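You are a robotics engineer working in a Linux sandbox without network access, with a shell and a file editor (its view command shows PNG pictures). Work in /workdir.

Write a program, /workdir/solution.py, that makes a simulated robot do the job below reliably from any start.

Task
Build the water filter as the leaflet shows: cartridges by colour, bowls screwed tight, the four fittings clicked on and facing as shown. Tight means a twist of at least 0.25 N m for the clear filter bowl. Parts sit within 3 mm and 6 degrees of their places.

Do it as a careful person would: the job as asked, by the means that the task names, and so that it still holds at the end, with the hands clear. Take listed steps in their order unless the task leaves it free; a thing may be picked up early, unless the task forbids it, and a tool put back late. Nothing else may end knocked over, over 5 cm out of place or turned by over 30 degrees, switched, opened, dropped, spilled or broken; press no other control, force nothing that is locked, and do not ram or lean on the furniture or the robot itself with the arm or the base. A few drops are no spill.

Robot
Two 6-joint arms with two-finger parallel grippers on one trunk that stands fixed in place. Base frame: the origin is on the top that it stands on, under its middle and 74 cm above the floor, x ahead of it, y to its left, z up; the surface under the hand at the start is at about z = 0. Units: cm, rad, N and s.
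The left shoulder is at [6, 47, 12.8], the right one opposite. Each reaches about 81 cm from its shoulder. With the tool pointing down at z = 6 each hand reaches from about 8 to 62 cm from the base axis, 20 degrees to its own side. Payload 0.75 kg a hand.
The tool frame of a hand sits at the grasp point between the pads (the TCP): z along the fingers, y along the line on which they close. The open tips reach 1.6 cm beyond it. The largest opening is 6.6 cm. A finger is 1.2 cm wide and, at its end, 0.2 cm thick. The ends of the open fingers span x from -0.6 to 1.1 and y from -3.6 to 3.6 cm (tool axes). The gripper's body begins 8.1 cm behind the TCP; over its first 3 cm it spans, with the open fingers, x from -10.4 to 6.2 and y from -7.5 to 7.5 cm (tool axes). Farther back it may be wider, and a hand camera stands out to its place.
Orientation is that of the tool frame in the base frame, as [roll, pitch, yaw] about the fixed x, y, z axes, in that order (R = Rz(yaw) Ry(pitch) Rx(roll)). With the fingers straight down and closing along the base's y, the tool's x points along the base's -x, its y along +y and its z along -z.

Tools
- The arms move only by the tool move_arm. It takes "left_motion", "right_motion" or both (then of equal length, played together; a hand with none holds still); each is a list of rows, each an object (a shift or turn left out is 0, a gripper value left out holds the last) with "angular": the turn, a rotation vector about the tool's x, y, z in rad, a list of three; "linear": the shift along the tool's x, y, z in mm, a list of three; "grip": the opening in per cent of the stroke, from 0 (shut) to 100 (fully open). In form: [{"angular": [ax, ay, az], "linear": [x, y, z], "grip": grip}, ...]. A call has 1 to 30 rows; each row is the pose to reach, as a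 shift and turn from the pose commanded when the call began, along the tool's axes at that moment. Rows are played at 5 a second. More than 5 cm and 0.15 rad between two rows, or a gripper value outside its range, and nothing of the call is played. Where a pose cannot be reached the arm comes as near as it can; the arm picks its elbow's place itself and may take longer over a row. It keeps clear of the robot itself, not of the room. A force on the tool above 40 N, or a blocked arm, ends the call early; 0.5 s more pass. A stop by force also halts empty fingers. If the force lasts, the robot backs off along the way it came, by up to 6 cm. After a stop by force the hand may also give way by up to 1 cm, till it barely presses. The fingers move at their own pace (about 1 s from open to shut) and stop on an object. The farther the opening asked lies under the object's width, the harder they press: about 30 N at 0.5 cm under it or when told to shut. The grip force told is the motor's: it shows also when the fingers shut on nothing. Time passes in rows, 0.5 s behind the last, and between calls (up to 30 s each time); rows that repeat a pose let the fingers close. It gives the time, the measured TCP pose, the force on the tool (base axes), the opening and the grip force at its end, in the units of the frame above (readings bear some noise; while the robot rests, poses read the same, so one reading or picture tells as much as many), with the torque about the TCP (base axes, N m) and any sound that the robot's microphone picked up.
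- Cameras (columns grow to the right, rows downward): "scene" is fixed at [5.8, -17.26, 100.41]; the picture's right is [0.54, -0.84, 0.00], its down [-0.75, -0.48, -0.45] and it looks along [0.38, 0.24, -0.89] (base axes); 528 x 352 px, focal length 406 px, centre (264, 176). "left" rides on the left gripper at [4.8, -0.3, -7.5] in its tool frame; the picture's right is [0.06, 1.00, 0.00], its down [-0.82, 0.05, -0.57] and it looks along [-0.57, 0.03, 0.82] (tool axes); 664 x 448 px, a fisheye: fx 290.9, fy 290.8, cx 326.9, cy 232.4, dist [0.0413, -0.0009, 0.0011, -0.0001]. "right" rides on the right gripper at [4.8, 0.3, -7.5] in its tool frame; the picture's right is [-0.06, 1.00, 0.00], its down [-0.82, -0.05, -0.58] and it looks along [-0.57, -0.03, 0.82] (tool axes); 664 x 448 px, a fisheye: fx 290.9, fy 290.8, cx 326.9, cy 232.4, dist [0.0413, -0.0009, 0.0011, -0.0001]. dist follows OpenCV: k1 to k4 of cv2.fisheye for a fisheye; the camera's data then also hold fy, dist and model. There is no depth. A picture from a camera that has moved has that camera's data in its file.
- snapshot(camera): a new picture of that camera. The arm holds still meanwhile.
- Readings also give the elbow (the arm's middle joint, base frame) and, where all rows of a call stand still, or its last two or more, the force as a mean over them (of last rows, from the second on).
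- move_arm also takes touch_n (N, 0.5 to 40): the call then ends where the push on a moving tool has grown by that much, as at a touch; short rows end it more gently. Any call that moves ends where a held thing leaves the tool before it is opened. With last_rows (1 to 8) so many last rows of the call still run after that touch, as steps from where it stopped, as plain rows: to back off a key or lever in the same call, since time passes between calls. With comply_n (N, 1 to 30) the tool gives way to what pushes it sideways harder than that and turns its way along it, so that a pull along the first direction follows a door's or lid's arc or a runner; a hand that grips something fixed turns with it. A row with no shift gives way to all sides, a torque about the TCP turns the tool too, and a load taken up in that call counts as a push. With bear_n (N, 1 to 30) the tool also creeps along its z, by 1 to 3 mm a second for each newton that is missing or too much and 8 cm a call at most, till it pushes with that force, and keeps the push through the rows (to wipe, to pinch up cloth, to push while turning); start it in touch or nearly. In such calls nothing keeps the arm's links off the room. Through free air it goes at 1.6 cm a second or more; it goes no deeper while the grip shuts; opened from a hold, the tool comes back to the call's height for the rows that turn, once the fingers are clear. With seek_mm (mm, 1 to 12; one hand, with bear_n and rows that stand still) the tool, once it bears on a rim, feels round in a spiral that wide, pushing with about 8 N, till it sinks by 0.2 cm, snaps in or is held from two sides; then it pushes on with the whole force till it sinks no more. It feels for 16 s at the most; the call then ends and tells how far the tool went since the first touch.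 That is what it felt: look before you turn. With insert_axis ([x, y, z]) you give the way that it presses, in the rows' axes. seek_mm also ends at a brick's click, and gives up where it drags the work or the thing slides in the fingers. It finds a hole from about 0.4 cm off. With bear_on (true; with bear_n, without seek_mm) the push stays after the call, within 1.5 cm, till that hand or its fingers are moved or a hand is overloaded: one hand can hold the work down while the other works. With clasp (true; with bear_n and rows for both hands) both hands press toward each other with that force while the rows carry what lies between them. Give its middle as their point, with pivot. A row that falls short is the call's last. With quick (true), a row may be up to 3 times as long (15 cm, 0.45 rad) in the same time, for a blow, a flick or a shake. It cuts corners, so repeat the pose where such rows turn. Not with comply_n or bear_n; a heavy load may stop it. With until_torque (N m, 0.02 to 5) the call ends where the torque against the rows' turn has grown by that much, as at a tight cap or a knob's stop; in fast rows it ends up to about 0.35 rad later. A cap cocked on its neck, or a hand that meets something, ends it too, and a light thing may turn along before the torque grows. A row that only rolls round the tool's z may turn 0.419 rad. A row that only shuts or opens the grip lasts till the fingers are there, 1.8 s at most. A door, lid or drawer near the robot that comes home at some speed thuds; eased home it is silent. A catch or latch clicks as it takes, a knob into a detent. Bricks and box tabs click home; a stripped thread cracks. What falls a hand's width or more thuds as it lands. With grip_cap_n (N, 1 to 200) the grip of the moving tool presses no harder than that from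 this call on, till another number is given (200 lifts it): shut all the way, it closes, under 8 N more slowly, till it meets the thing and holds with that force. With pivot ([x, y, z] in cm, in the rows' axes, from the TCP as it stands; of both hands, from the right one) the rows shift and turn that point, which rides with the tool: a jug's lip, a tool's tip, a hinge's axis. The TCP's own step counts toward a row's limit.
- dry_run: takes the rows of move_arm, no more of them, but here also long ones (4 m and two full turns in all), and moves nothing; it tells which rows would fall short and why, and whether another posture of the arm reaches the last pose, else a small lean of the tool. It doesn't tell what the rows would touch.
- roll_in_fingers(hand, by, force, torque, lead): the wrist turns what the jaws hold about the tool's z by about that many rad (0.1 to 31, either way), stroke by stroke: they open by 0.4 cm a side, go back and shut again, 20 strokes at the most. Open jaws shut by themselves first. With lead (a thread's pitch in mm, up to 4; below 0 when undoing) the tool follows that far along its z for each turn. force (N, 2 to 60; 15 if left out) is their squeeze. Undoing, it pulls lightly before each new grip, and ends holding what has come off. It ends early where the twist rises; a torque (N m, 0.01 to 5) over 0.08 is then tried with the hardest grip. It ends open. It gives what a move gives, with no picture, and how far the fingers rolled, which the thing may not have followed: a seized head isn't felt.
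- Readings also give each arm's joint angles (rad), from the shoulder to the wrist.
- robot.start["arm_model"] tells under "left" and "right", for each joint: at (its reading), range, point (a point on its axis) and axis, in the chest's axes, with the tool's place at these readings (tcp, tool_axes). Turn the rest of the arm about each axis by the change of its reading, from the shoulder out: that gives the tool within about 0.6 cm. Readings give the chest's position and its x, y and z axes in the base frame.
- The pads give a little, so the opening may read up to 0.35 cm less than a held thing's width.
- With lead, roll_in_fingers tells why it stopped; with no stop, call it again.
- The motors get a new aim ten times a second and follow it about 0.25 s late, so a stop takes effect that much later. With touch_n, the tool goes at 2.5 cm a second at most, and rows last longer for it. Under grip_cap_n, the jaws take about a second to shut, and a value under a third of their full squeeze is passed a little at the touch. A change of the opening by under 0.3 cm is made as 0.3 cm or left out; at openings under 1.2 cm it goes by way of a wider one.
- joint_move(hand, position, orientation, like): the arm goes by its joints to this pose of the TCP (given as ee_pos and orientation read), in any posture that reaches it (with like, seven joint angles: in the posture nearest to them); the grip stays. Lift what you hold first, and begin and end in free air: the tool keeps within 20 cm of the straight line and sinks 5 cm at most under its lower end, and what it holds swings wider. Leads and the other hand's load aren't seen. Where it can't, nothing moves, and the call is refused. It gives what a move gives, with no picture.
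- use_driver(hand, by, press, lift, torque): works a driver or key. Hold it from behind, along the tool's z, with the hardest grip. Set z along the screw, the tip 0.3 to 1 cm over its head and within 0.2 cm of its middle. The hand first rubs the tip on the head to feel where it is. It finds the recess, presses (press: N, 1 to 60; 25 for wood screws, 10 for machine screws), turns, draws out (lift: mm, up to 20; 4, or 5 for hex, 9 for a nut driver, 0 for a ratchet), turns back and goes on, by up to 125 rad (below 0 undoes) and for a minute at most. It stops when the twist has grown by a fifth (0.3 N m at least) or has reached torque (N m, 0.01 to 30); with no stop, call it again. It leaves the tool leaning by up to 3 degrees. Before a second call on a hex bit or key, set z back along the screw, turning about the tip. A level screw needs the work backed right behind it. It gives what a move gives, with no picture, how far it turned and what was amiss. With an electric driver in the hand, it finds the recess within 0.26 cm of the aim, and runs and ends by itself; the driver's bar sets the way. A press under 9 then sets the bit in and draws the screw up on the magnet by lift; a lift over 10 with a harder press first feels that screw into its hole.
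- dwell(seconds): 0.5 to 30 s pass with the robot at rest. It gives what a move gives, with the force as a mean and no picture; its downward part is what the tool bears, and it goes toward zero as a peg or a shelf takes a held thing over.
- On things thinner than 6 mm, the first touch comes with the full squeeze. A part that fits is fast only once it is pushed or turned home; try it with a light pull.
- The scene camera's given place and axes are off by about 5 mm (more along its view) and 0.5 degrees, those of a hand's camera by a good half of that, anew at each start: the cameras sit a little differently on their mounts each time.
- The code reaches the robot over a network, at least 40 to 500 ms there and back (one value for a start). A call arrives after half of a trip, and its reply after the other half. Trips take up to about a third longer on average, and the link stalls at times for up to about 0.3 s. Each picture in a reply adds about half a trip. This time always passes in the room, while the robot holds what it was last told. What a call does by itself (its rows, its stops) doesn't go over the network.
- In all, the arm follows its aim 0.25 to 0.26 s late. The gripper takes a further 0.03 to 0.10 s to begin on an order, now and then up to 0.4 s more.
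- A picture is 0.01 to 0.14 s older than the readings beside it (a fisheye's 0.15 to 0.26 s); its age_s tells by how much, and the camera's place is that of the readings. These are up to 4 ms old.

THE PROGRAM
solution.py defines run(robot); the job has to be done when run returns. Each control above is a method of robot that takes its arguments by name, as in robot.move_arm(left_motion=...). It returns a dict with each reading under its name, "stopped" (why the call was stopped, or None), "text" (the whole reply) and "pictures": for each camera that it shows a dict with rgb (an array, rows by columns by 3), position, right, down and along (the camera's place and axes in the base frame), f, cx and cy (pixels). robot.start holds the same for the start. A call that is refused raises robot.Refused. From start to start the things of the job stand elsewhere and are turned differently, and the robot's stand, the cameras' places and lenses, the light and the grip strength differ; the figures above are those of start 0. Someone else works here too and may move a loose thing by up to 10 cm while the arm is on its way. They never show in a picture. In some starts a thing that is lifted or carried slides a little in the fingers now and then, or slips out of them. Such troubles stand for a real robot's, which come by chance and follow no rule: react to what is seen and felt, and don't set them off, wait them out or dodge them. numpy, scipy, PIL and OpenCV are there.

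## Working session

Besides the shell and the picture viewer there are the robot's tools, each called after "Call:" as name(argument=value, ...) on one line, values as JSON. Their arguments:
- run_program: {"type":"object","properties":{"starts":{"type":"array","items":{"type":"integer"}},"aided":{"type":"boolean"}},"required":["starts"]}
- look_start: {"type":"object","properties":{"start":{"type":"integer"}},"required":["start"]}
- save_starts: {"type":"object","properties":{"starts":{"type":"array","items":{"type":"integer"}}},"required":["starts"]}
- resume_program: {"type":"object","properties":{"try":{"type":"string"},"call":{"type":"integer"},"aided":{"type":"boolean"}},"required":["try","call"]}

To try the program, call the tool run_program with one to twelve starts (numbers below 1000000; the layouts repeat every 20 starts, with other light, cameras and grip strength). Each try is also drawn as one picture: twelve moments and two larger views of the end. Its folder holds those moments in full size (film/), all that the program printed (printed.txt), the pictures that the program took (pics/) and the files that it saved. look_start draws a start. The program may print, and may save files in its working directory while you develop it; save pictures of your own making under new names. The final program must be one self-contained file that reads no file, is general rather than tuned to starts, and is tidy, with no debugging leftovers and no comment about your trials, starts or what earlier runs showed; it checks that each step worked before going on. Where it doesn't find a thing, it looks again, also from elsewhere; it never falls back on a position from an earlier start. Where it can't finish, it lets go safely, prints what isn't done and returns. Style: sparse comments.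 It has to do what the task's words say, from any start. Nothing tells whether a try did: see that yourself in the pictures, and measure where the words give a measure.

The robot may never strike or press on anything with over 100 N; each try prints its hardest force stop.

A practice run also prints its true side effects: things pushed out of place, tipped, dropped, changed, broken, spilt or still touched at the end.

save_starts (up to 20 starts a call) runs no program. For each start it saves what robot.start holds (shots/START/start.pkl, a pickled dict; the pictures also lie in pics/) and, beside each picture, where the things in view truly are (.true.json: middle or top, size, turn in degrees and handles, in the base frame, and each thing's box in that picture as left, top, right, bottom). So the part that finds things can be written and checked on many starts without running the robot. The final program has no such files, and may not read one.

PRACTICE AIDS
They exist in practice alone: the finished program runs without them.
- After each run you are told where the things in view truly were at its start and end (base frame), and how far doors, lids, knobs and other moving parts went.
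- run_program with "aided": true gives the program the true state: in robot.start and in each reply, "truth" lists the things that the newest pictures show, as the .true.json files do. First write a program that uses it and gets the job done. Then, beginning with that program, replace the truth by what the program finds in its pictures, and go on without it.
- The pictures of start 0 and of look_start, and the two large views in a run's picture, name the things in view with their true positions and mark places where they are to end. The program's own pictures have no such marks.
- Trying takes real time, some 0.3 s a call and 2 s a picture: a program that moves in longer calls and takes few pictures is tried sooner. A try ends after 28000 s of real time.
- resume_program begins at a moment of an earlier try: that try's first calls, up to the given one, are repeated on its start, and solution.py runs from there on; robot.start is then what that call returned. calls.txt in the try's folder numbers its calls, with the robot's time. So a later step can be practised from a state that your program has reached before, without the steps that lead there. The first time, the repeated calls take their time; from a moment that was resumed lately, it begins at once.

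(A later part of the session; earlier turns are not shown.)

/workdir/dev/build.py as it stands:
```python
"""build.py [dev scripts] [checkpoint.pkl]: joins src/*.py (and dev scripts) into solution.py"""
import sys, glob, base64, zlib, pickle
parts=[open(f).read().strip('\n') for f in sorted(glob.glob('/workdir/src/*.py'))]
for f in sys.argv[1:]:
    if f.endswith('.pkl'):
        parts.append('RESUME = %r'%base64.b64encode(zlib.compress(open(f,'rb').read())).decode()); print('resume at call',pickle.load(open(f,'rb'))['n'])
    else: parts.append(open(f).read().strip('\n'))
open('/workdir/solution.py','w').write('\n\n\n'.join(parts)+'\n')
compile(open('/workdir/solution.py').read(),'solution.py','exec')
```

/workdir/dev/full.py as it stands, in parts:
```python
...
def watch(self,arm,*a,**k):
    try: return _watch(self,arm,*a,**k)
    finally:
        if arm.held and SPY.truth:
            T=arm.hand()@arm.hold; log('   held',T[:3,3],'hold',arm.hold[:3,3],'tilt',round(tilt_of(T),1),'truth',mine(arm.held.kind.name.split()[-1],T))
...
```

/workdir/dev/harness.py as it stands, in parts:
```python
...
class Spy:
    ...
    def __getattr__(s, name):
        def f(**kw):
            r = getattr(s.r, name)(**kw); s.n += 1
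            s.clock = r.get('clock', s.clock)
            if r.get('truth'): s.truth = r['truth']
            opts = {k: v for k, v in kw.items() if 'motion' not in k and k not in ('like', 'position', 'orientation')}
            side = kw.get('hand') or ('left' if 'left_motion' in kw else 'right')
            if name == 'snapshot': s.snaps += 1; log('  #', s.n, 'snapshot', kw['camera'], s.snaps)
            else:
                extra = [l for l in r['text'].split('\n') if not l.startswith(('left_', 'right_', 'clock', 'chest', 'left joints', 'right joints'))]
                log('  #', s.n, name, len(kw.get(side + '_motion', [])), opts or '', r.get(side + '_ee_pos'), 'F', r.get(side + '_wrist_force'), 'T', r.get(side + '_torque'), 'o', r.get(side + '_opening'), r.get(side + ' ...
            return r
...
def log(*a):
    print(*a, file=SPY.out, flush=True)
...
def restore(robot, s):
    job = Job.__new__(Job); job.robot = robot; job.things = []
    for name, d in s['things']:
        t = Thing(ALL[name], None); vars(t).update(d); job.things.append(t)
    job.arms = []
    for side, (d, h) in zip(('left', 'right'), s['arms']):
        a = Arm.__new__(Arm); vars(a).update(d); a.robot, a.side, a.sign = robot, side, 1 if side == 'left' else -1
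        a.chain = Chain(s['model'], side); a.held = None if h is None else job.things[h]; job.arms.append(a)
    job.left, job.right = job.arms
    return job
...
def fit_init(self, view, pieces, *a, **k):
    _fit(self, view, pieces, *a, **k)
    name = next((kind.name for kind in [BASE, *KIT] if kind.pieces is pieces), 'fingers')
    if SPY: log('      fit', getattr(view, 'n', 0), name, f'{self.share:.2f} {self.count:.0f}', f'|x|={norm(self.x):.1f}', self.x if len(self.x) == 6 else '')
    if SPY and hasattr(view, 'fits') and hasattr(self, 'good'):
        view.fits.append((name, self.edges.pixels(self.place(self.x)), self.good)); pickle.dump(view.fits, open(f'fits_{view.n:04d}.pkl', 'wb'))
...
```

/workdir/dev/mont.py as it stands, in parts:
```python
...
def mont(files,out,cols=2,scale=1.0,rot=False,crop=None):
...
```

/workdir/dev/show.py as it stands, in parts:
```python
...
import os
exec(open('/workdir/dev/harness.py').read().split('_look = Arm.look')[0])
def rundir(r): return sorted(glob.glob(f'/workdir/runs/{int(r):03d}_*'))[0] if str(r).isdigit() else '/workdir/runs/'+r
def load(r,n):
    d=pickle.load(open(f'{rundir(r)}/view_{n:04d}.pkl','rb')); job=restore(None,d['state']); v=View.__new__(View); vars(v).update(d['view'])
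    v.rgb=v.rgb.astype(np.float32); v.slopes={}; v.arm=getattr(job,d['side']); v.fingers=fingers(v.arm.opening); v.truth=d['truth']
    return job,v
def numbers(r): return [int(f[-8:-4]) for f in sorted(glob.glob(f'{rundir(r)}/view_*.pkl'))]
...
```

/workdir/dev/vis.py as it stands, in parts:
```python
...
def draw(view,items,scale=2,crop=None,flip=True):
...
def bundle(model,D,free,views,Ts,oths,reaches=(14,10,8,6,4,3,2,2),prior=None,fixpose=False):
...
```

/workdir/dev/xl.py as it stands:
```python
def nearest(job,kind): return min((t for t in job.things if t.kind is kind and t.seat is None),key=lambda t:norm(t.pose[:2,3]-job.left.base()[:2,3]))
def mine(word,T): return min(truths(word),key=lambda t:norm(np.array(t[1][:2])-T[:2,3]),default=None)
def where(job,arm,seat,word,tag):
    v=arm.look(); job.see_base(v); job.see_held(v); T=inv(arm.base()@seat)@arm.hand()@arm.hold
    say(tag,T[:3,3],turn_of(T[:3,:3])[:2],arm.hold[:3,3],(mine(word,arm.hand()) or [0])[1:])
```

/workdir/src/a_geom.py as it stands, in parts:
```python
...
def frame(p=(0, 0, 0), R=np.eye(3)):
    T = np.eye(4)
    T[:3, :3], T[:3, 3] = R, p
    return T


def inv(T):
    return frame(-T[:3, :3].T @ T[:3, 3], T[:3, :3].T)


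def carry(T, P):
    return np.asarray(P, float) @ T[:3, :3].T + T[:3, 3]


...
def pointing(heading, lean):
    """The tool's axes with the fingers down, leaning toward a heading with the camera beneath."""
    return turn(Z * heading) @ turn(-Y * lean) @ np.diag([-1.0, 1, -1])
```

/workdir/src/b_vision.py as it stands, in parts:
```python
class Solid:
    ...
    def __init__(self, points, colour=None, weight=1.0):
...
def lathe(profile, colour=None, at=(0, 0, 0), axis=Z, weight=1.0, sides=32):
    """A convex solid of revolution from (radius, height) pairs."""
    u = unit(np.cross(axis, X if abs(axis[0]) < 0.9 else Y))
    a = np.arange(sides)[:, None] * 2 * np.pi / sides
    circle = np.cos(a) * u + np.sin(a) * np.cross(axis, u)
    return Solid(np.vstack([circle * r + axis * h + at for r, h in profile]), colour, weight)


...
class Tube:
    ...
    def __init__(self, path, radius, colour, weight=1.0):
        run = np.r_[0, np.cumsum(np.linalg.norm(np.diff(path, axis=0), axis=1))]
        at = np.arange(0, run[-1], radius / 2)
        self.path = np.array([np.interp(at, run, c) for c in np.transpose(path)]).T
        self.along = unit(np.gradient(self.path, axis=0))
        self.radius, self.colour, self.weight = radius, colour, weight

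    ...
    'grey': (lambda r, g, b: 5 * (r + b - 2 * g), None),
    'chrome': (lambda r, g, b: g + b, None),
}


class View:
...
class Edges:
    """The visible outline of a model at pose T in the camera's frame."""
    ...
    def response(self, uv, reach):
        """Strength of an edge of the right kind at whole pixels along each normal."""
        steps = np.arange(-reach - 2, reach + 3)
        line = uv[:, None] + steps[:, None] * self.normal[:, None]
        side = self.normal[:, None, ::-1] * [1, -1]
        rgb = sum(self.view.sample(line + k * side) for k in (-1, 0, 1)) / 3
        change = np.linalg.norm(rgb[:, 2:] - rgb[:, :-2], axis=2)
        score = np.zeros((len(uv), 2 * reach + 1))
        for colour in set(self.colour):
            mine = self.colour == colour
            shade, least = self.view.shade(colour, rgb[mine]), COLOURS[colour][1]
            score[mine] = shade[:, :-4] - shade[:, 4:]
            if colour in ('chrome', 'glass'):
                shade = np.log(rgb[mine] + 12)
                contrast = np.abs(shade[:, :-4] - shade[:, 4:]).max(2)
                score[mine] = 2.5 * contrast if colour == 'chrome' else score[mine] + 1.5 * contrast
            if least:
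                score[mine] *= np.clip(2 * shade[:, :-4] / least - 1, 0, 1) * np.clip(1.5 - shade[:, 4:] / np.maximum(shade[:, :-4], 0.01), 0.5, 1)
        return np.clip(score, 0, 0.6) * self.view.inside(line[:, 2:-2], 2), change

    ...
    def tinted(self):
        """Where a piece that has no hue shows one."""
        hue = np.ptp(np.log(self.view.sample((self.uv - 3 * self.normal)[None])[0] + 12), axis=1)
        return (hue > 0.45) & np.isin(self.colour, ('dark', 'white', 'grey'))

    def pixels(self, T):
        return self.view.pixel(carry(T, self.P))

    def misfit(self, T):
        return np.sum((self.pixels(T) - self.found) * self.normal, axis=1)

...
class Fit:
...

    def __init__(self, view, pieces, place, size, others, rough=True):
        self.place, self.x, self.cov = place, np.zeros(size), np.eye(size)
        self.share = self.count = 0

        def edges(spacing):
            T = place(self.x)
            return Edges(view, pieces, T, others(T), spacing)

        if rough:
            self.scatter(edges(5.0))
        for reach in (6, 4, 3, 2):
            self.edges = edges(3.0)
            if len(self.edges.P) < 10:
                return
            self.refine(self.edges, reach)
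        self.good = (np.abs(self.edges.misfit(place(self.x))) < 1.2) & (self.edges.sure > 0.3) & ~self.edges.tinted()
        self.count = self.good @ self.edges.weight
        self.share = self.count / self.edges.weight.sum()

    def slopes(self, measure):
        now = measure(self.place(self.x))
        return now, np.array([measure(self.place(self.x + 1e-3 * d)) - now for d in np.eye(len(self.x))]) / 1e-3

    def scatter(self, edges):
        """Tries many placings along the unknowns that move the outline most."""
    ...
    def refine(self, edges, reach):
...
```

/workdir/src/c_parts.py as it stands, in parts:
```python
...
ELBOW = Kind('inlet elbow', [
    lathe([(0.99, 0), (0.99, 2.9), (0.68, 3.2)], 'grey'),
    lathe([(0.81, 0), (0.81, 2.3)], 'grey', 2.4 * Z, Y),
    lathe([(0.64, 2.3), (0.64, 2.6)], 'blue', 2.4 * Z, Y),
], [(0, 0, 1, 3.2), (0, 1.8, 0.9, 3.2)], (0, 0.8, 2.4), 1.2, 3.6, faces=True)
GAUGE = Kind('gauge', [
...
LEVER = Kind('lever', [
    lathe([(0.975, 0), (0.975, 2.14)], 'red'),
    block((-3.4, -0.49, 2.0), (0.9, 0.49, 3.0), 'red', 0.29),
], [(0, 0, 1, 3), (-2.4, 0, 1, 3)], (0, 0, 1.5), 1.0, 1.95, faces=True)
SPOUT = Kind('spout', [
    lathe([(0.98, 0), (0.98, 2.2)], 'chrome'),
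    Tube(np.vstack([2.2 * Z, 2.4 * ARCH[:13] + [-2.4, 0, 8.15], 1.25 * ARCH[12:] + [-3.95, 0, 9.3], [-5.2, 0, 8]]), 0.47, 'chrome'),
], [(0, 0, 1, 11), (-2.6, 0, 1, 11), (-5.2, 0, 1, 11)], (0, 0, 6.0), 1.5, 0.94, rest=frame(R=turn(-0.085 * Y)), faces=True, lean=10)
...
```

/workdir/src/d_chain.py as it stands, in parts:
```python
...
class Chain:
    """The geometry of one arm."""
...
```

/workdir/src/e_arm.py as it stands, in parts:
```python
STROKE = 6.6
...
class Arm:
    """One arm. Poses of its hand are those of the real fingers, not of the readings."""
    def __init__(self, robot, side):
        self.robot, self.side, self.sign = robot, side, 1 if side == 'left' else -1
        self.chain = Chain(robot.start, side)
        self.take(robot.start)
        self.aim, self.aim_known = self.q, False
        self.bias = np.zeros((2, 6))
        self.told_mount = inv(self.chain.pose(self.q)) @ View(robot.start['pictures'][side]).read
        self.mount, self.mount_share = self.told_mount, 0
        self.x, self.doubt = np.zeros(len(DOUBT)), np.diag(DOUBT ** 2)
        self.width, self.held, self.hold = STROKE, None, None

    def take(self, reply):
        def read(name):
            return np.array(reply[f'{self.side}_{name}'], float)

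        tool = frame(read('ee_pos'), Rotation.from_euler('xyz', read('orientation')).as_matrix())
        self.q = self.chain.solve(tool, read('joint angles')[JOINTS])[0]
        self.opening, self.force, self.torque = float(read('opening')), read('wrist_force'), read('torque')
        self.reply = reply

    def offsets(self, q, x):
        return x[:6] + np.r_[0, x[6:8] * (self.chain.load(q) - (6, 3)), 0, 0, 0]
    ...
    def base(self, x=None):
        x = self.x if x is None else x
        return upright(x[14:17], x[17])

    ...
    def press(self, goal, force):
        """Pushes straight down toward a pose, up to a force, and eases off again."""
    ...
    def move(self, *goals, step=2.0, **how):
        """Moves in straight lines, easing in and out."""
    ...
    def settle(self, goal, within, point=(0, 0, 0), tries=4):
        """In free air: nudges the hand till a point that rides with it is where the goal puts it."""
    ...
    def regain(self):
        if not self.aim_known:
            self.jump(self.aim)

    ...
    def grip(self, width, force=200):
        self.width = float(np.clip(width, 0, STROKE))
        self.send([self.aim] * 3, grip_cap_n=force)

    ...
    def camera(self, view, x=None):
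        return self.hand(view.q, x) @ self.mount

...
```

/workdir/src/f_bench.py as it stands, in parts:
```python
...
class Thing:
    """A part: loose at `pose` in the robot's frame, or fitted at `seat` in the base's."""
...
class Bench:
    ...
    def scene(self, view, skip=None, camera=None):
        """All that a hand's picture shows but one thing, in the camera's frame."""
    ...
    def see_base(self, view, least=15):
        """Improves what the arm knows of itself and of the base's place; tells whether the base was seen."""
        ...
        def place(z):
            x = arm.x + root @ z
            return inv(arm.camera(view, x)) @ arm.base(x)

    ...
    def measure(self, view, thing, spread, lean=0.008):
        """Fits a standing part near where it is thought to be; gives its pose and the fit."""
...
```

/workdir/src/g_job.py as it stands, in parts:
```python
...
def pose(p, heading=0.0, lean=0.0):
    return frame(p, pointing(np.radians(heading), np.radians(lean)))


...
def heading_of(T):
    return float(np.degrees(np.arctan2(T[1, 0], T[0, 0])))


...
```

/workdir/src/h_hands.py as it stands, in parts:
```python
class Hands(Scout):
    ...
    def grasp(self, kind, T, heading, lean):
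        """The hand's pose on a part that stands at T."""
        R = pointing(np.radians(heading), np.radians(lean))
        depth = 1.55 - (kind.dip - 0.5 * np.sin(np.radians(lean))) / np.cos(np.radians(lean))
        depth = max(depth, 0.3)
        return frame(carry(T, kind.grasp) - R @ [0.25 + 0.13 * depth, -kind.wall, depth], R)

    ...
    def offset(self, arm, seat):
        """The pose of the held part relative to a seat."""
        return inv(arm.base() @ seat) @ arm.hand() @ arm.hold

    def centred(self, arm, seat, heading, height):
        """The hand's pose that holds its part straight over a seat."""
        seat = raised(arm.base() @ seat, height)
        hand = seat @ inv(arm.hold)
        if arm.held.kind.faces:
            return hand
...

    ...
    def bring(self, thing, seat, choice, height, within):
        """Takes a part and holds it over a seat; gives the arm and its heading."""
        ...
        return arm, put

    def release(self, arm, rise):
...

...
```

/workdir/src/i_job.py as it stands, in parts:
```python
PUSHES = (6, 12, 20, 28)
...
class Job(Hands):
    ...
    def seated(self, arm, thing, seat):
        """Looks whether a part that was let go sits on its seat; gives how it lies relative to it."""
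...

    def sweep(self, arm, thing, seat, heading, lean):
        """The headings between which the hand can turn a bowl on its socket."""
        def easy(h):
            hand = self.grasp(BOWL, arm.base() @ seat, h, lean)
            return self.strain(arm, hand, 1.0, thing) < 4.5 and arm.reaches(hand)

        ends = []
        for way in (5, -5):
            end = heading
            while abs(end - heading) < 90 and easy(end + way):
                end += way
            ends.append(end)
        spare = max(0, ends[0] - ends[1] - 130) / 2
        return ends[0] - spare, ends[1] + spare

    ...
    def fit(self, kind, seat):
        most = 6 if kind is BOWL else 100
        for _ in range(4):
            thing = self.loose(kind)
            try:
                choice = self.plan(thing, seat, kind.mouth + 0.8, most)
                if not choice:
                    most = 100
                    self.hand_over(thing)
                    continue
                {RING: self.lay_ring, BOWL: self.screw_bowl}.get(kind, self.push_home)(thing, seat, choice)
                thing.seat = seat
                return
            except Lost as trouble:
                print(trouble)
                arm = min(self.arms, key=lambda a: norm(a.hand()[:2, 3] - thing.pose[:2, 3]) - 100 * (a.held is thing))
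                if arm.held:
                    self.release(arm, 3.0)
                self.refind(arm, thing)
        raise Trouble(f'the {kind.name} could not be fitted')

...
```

View /workdir/v/a.png

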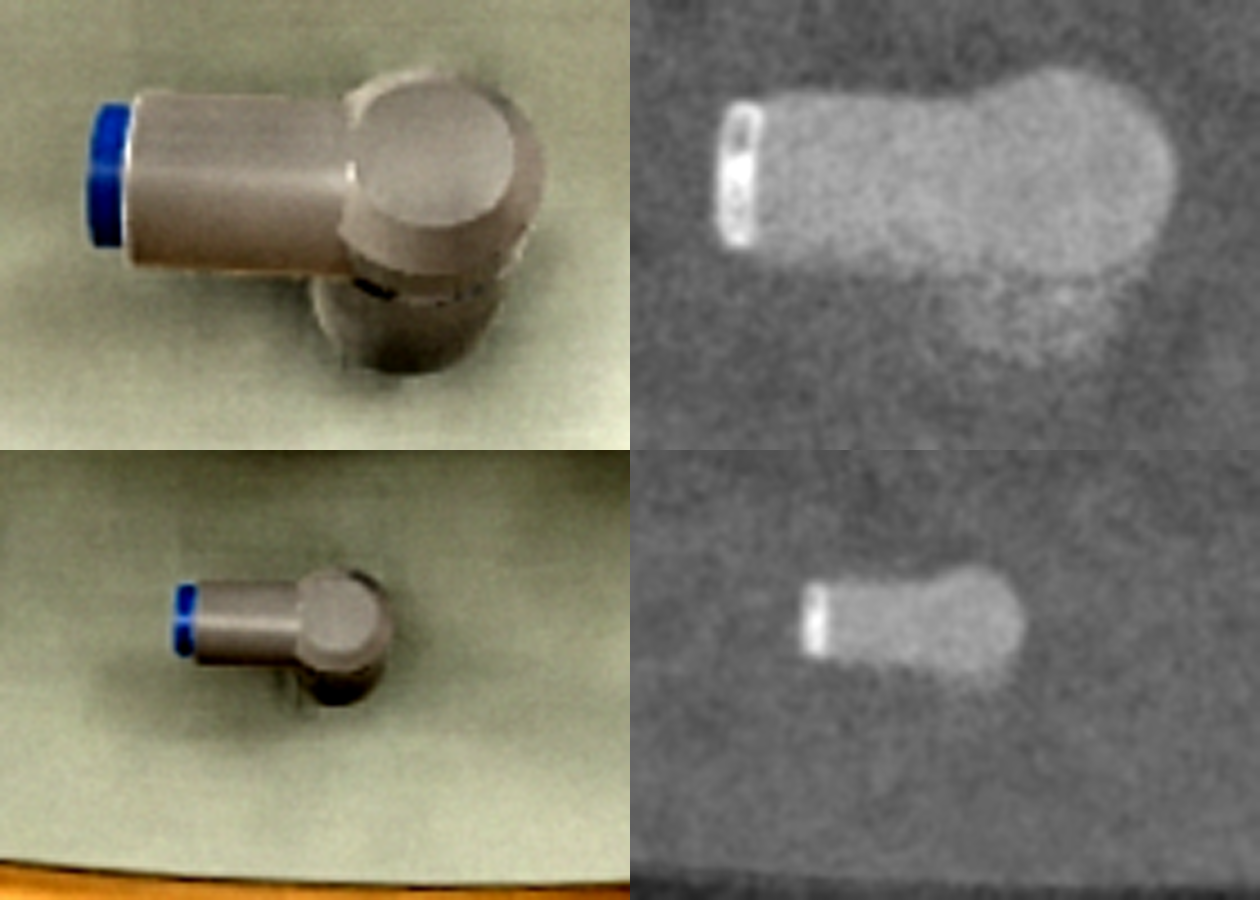

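```bash
cd /workdir && python3 - <<'E'
p='src/b_vision.py'; s=open(p).read()
s=s.replace("""            if colour in ('chrome', 'glass'):
                shade = np.log(rgb[mine] + 12)
                contrast = np.abs(shade[:, :-4] - shade[:, 4:]).max(2)
                score[mine] = 2.5 * contrast if colour == 'chrome' else score[mine] + 1.5 * contrast
""","""            if colour == 'grey':
                change[mine] = 0.6 * change[mine] + 70 * np.maximum(shade[:, :-2] - shade[:, 2:], 0)
            if colour in FAINT:
                light = np.log(rgb[mine] + 12)
                contrast = FAINT[colour] * np.abs(light[:, :-4] - light[:, 4:]).max(2)
                score[mine] = contrast + np.maximum(score[mine], 0) * (colour != 'chrome')
""")
s=s.replace("""    'chrome': (lambda r, g, b: g + b, None),
}
""","""    'chrome': (lambda r, g, b: g + b, None),
}
FAINT = {'glass': 1.5, 'grey': 1.0, 'chrome': 2.5}  # for these, any contrast counts as an edge
""")
old=s[s.index("    def __init__(self, view, pieces, place, size, others, rough=True):"):s.index("    def slopes(self, measure):")]
new='''    def __init__(self, view, pieces, place, size, others):
        self.place = place

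        def edges(spacing):
            T = place(self.x)
            return Edges(view, pieces, T, others(T), spacing)

        results = []
        for rough in (True, False):
            self.x, self.cov = np.zeros(size), np.eye(size)
            if rough:
                self.scatter(edges(5.0))
            for reach in (6, 4, 3, 2):
                outline = edges(3.0)
                if len(outline.P) < 10:
                    break
                self.refine(outline, reach)
            good = np.zeros(len(outline.P), bool)
            if len(good) >= 10:
                good = (np.abs(outline.misfit(place(self.x))) < 1.2) & (outline.sure > 0.3) & ~outline.tinted()
            count = good @ outline.weight
            results.append((count / max(outline.weight.sum(), 1), count, self.x, self.cov, outline, good))
            if results[-1][0] > 0.85:
                break
        self.share, self.count, self.x, self.cov, self.edges, self.good = max(results, key=lambda r: r[0] * r[1])

'''
s=s.replace(old,new)
open(p,'w').write(s)
p='dev/harness.py'; s=open(p).read()
s=s.replace("r = getattr(s.r, name)(**kw); s.n += 1","t0 = time.time(); r = getattr(s.r, name)(**kw); s.n += 1; dt = f'[{time.time()-t0:.1f}s {r.get(\"clock\", s.clock):.0f}]'")
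s=s.replace("log('  #', s.n, 'snapshot', kw['camera'], s.snaps)","log('  #', s.n, dt, 'snapshot', kw['camera'], s.snaps)").replace("log('  #', s.n, name, len(","log('  #', s.n, dt, name, len(")
s=s.replace("hasattr(self, 'good'):","len(self.good):")
open(p,'w').write(s)
E
cat > /tmp/e1.py <<'E'
import sys; sys.path.insert(0,'/workdir/dev')
from show import *
views=[];Ts=[];oths=[]
job0,_=load(22,699); el=[t for t in job0.things if t.kind is ELBOW][0]
for r,ns in ((22,(666,668,699,702,704,706,708)),(6,numbers(6)[:8])):
    for n in ns:
        job,v=load(r,n); arm=v.arm
        if arm.side!='left': continue
        job.things=[t for t in job.things if t.kind is not ELBOW]; t=Thing(ELBOW,el.pose.copy()); job.things.append(t)
        job.see_base(v); p,f=job.measure(v,t,0.8); print(r,n,round(f.share,2),round(f.count),(inv(arm.base())@p)[:3,3],round(heading_of(inv(arm.base())@p),1))
        if f.share>0.5 and f.count>25: views.append(v);Ts.append(inv(arm.camera(v))@p);oths.append(job.scene(v,t))
def model(D): return [lathe([(D['r'],0),(D['r'],D['h1']),(D['r2'],3.2)],'grey'),lathe([(D['ra'],0),(D['ra'],D['la'])],'grey',D['za']*Z,Y),lathe([(D['rc'],D['la']),(D['rc'],2.6)],'blue',D['za']*Z,Y)]
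D=dict(r=.99,h1=2.9,r2=.68,ra=.81,la=2.3,za=2.4,rc=.64)
D,Ts,E=bundle(model,D,list(D),views,Ts,oths,reaches=(4,3,3,2,2))
print([round(float(np.mean((np.abs(e.r)<1.2)&(e.sure>0.3))),2) for e in E])
def crop(e): c=np.array([664,448])-e.uv.mean(0); return (max(0,c[0]-60),max(0,c[1]-45),c[0]+60,c[1]+45)
mont([cv2.resize(draw(v,[e],3.4,crop=crop(e)),(408,306)) for v,e in zip(views,E)][:6],'/workdir/v/a.png',cols=3)
E
python3 /tmp/e1.py
```

```text
22 666 0.84 61 [-12.97   8.16  -0.1 ] 0.1
22 668 0.83 50 [-12.95   8.15  -0.07] -0.1
22 699 0.57 60 [-12.95   8.39   0.01] -0.5
22 702 0.76 37 [-12.98   8.37  -0.03] -1.7
22 704 0.72 34 [-12.94   8.14  -0.02] 2.3
22 706 0.8 37 [-12.97   8.42  -0.07] -0.9
22 708 0.85 33 [-12.89   8.1   -0.02] 0.7
6 7 0.0 0 [-12.63   8.74   0.14] -1.7
6 9 0.0 0 [-12.85   8.64   0.13] -1.2
6 11 0.0 0 [-12.83   8.66   0.12] -1.3
6 13 0.0 0 [-13.15   8.41   0.09] -0.3
6 15 0.83 39 [-13.01   8.     0.06] -0.8
6 17 0.76 39 [-12.95   8.26   0.08] 2.3
6 19 0.78 39 [-12.83   8.31   0.02] 5.1
6 21 0.84 37 [-13.04   8.29   0.02] 0.1
med 0.2 r=0.975(0.008) h1=2.920(0.047) r2=0.703(0.064) ra=0.788(0.008) la=2.562(0.022) za=2.403(0.038) rc=0.729(0.061)
[0.93, 1.0, 0.85, 0.93, 0.91, 0.8, 0.73, 0.89, 0.89, 0.72, 0.88]
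```

View /workdir/v/a.png

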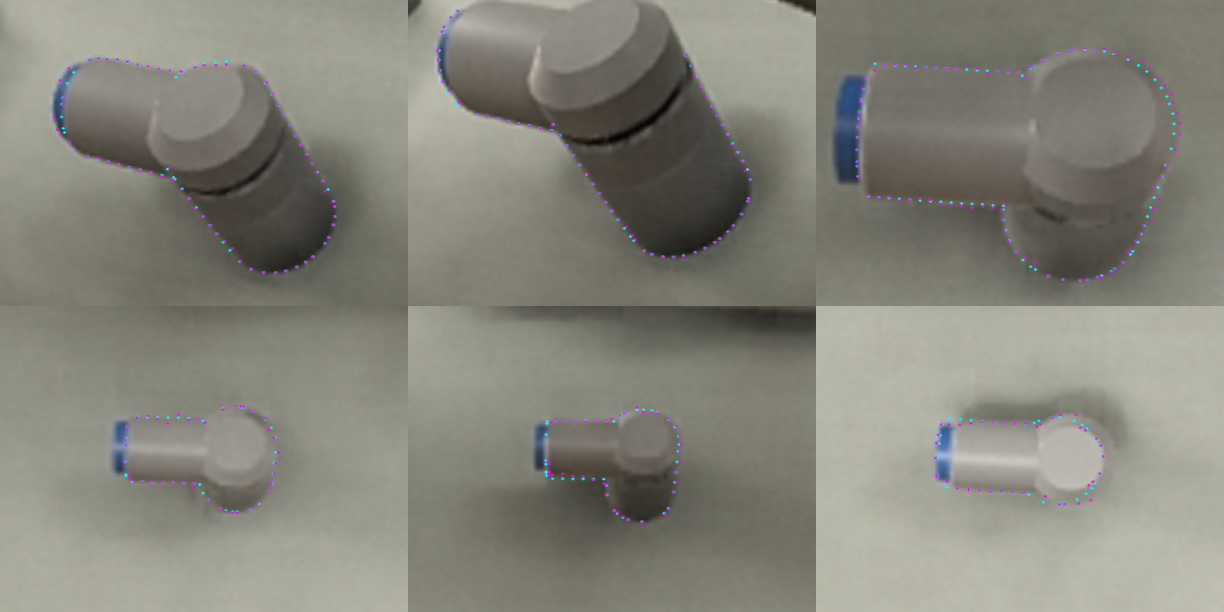

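```bash
cd /workdir && python3 - <<'E'
p='src/c_parts.py'; s=open(p).read()
s=s.replace("lathe([(0.99, 0), (0.99, 2.9), (0.68, 3.2)], 'grey')","lathe([(0.98, 0), (0.98, 2.92), (0.7, 3.2)], 'grey')")
s=s.replace("lathe([(0.81, 0), (0.81, 2.3)], 'grey', 2.4 * Z, Y)","lathe([(0.8, 0), (0.8, 2.6)], 'grey', 2.4 * Z, Y)")
s=s.replace("lathe([(0.64, 2.3), (0.64, 2.6)], 'blue', 2.4 * Z, Y)","lathe([(0.64, 2.6), (0.64, 2.9)], 'blue', 2.4 * Z, Y)")
s=s.replace("(0, 1.8, 0.9, 3.2)]","(0, 2.0, 0.9, 3.2)]")
open(p,'w').write(s)
E
sed -i "s/(D\['rc'\],2.6)/(D['rc'],D['lc'])/; s/la=2.3,/la=2.6,lc=2.9,/" /tmp/e1.py; python3 /tmp/e1.py | tail -13
cat > /tmp/e2.py <<'E'
import sys; sys.path.insert(0,'/workdir/dev')
from show import *
job0,_=load(22,699); ims=[]
for kind in (LEVER,SPOUT):
    el=[t for t in job0.things if t.kind is kind][0]; res=[]
    for r,ns in ((22,numbers(22)),(6,numbers(6)[6:])):
        for n in ns:
            job,v=load(r,n); arm=v.arm
            job.things=[t for t in job.things if t.kind is not kind]; t=Thing(kind,el.pose.copy()); job.things.append(t)
            if len(Edges(v,kind.pieces,inv(arm.camera(v))@t.pose,job.scene(v,t)).P)<35: continue
            job.see_base(v); p,f=job.measure(v,t,0.8); T=inv(arm.base())@p; print(kind.name,r,n,round(f.share,2),round(f.count),T[:3,3],round(heading_of(T),1),T[:2,2])
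            f.edges.uv=f.edges.pixels(f.place(f.x)); res.append((len(f.edges.P),v,f.edges))
    for _,v,e in sorted(res,key=lambda r:-r[0])[:3]:
        c=np.array([664,448])-(e.uv.max(0)+e.uv.min(0))/2; h=np.ptp(e.uv,axis=0).max()/2+12
        im=draw(v,[e],3,crop=(max(0,c[0]-h),max(0,c[1]-h),c[0]+h,c[1]+h)); ims.append(cv2.resize(im,(410,410)))
mont(ims,'/workdir/v/a.png',cols=3)
E
python3 /tmp/e2.py
```

```text
22 704 0.86 44 [-12.94   8.11  -0.04] 1.0
22 706 0.98 50 [-12.94   8.11   0.  ] 0.1
22 708 0.86 38 [-12.9    8.09  -0.02] -0.0
6 7 0.0 0 [-12.63   8.74   0.14] -1.7
6 9 0.0 0 [-12.85   8.64   0.13] -1.2
6 11 0.0 0 [-12.83   8.66   0.12] -1.3
6 13 0.0 0 [-13.15   8.41   0.09] -0.3
6 15 0.96 50 [-13.01   8.     0.07] -0.8
6 17 0.94 50 [-13.     8.     0.02] 0.4
6 19 0.91 48 [-13.     8.01  -0.  ] 0.4
6 21 0.85 39 [-13.01   8.01  -0.01] 0.6
med 0.147 r=0.983(0.008) h1=2.914(0.045) r2=0.693(0.068) ra=0.787(0.007) la=2.601(0.020) lc=2.889(0.020) za=2.431(0.038) rc=0.638(0.019)
[1.0, 1.0, 0.94, 0.92, 0.86, 0.98, 0.88, 0.96, 0.92, 0.89, 0.89]
lever 22 657 0.97 58 [-11.7   -9.43   0.07] -0.1 [-0.  0.]
lever 22 660 0.96 50 [-11.68  -9.42   0.09] -0.3 [-0.  0.]
lever 22 666 1.0 73 [-11.72  -9.44  -0.03] -0.2 [-0. -0.]
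lever 22 668 1.0 58 [-11.67  -9.45  -0.05] 0.0 [-0. -0.]
lever 22 675 0.99 77 [-11.68  -9.43  -0.05] -0.1 [-0. -0.]
lever 22 702 0.98 41 [-11.67  -9.44  -0.05] -0.7 [0. 0.]
lever 22 706 1.0 43 [-11.7   -9.44  -0.08] -0.7 [-0.  0.]
lever 22 708 1.0 39 [-11.65  -9.43  -0.07] -0.6 [0. 0.]
lever 22 710 1.0 47 [-11.69  -9.43  -0.02] -0.9 [ 0. -0.]
lever 6 19 0.98 49 [-11.69  -9.49   0.02] -0.5 [-0.  0.]
lever 6 32 1.0 54 [-11.71  -9.51   0.09] 0.2 [-0.  0.]
lever 6 34 0.92 56 [-11.7   -9.51   0.04] -0.6 [0. 0.]
lever 6 36 0.96 49 [-11.69  -9.51   0.06] -0.6 [-0.  0.]
lever 6 38 1.0 51 [-11.72  -9.61   0.05] -1.5 [ 0. -0.]
spout 22 340 0.79 114 [ -8.98 -21.51   0.06] -0.7 [-0.1   0.01]
spout 22 343 0.77 44 [ -8.97 -21.48   0.05] -0.5 [-0.09 -0.01]
spout 22 345 0.76 112 [ -8.99 -21.51   0.07] -0.7 [-0.1   0.01]
spout 22 347 0.81 88 [ -9.01 -21.56   0.07] 0.3 [-0.09  0.03]
spout 22 353 0.75 118 [ -8.93 -21.37   0.1 ] 0.1 [-0.1   0.01]
spout 22 574 0.85 63 [ -8.97 -21.53   0.12] -1.2 [-0.1  -0.02]
spout 22 576 0.85 53 [ -8.97 -21.56   0.11] 0.6 [-0.1  -0.02]
spout 22 581 0.8 57 [ -8.98 -21.56   0.15] 0.5 [-0.11 -0.02]
spout 22 706 0.84 31 [ -8.99 -21.61  -0.14] -1.3 [-0.1  -0.01]
spout 6 19 0.83 43 [ -8.91 -21.54  -0.08] 1.0 [-0.09 -0.01]
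spout 6 26 0.84 79 [ -8.93 -21.52   0.04] -0.1 [-0.09 -0.02]
spout 6 34 0.88 125 [ -8.97 -21.6   -0.02] -0.8 [-0.08 -0.02]
spout 6 36 0.82 116 [ -8.91 -21.49   0.04] -0.2 [-0.09 -0.02]
spout 6 38 0.8 63 [ -8.67 -21.36   0.02] -0.8 [-0.12 -0.04]
```

View /workdir/v/a.png

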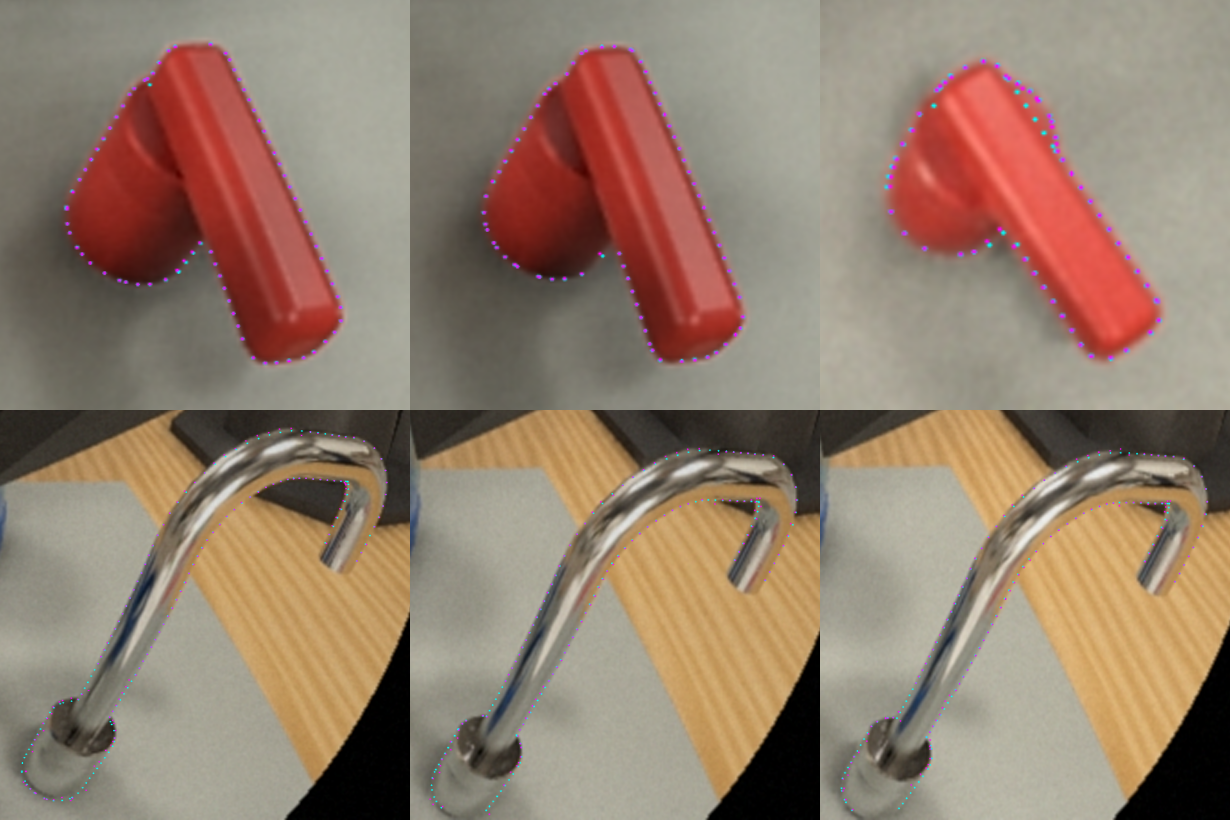

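```bash
cd /workdir && python3 - <<'E'
p='src/e_arm.py'; s=open(p).read()
s=s.replace("""        self.reply = reply
""","""        self.reply = reply
        self.snapped |= 'snap' in reply.get('text', '')
""").replace("""        self.chain = Chain(robot.start, side)
""","""        self.chain, self.snapped = Chain(robot.start, side), False
""")
open(p,'w').write(s)
p='dev/harness.py'; s=open(p).read()
s=s.replace("a = Arm.__new__(Arm); vars(a)","a = Arm.__new__(Arm); a.snapped = False; vars(a)")
open(p,'w').write(s)
p='src/i_job.py'; s=open(p).read()
s=s.replace("""    def sweep(self""","""    def click_on(self, thing, seat, choice):
        kind = thing.kind
        arm, heading = self.bring(thing, seat, choice, kind.mouth + 0.5, 0.05)
        arm.snapped = False
        arm.move(self.centred(arm, seat, heading, kind.mouth - 0.6), step=0.4, free=False)
        self.watch(arm)
        for force in PUSHES if kind is SPOUT else PUSHES[:3]:
            arm.press(self.centred(arm, seat, heading, 0.1), force)
            self.watch(arm)
            self.offset(arm, seat)
            if arm.snapped:
                break
        self.release(arm, kind.top - kind.grasp[2] + kind.dip + 0.8)
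        self.seated(arm, thing, seat)
        if not arm.snapped and kind is not SPOUT:
            self.press_top(arm, thing, seat, heading, choice[1])
            self.seated(arm, thing, seat)

    def press_top(self, arm, thing, seat, heading, lean):
        R, tip = pointing(np.radians(heading), np.radians(lean)), np.array([0.8, 0, 1.55])

        def touching(height):
            return frame(carry(arm.base() @ seat, (thing.kind.top + height) * Z) - R @ tip, R)

        arm.grip(0)
        arm.regain()
        arm.settle(touching(0.6), 0.08, tip)
        for force in (12, 18, 24, 30):
            arm.press(touching(0), force)
            if arm.snapped:
                break
        arm.move(touching(2.5), step=0.8)
        arm.grip(STROKE)

    def sweep(self""")
s=s.replace(".get(kind, self.push_home)",".get(kind, self.click_on if kind.faces else self.push_home)")
open(p,'w').write(s)
E
ls runs/022_start0/ck*; python3 dev/build.py dev/harness.py dev/xl.py dev/full.py runs/022_start0/ck_0696.pkl
```

```text
runs/022_start0/ck_0331.pkl
runs/022_start0/ck_0486.pkl
runs/022_start0/ck_0569.pkl
runs/022_start0/ck_0660.pkl
runs/022_start0/ck_0696.pkl
runs/022_start0/ck_end.pkl
resume at call 696
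```

Call:
resume_program(try="022_start0", call=696, aided=true)

```text
start 0: the program ran to its end; ended at 1642 s after 123 calls; force stops 0; side effects: none; picture: runs/023_start0/film.png
truly, at the start (base frame, cm): water filter base middle [40.4, -2.5, 3.3], turned -89.0 degrees; red seal ring middle [26.7, 30.7, 2.0], turned -89.0 degrees; yellow filter cartridge middle [43.3, 23.6, 4.9], turned -89.0 degrees; blue end plug middle [35.2, 30.9, 2.3], turned -89.0 degrees; red seal ring middle [26.8, 23.2, 2.0], turned -89.0 degrees; black filter cartridge middle [43.2, 31.1, 4.9], turned -89.0 degrees; blue end plug middle [35.3, 23.4, 2.3], turned -89.0 degrees; red seal ring middle [27.0, 15.7, 2.0], turned -89.0 degrees; green filter cartridge middle [43.5, 16.1, 4.9], turned -89.0 degrees; blue end plug middle [35.5, 15.9, 2.3], turned -89.0 degrees; clear filter bowl middle [43.8, -22.4, 5.8], turned -89.0 degrees; clear filter bowl middle [44.1, -32.4, 5.8], turned -89.0 degrees; clear filter bowl middle [35.1, -36.1, 5.8], turned -89.0 degrees; grey inlet elbow middle [27.2, 6.0, 2.6], turned -89.0 degrees; filter gauge middle [27.4, -3.8, 3.7], turned -89.0 degrees; red filter lever middle [27.7, -12.3, 2.5], turned -89.0 degrees
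truly, at the end (base frame, cm): water filter base middle [40.4, -2.5, 3.3], turned -89.0 degrees; red seal ring middle [42.6, 6.2, 3.8], turned -87.0 degrees; yellow filter cartridge middle [42.5, 6.1, 7.5], turned -108.0 degrees; blue end plug middle [42.6, 6.1, 11.6], turned -104.0 degrees; black filter cartridge middle [42.7, -2.5, 7.5], turned -124.0 degrees; blue end plug middle [42.8, -2.5, 11.6], turned -129.0 degrees; red seal ring middle [43.0, -11.0, 3.8], turned -146.0 degrees; green filter cartridge middle [43.0, -11.0, 7.5], turned -144.0 degrees; blue end plug middle [43.0, -11.0, 11.6], turned -141.0 degrees; clear filter bowl middle [42.5, 6.1, 8.8], turned -154.0 degrees; clear filter bowl middle [42.8, -2.5, 8.8], turned 117.0 degrees; clear filter bowl middle [43.0, -11.1, 8.8], turned 101.0 degrees; grey inlet elbow middle [35.7, 9.8, 5.2], turned -89.0 degrees; filter gauge middle [35.9, 1.7, 6.3], turned -89.0 degrees; red filter lever middle [34.9, -6.9, 5.1], turned -90.0 degrees; filter spout middle [29.0, -11.0, 3.1], turned 154.0 degrees
!! 805 watch: Lost the spout is not seen in the hand
the spout is not seen in the hand
!! 818 fit: Trouble no spout was found
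Stopped: no spout was found
Not done: the spout on its pin.
calls 819 pics 34 real 425
```

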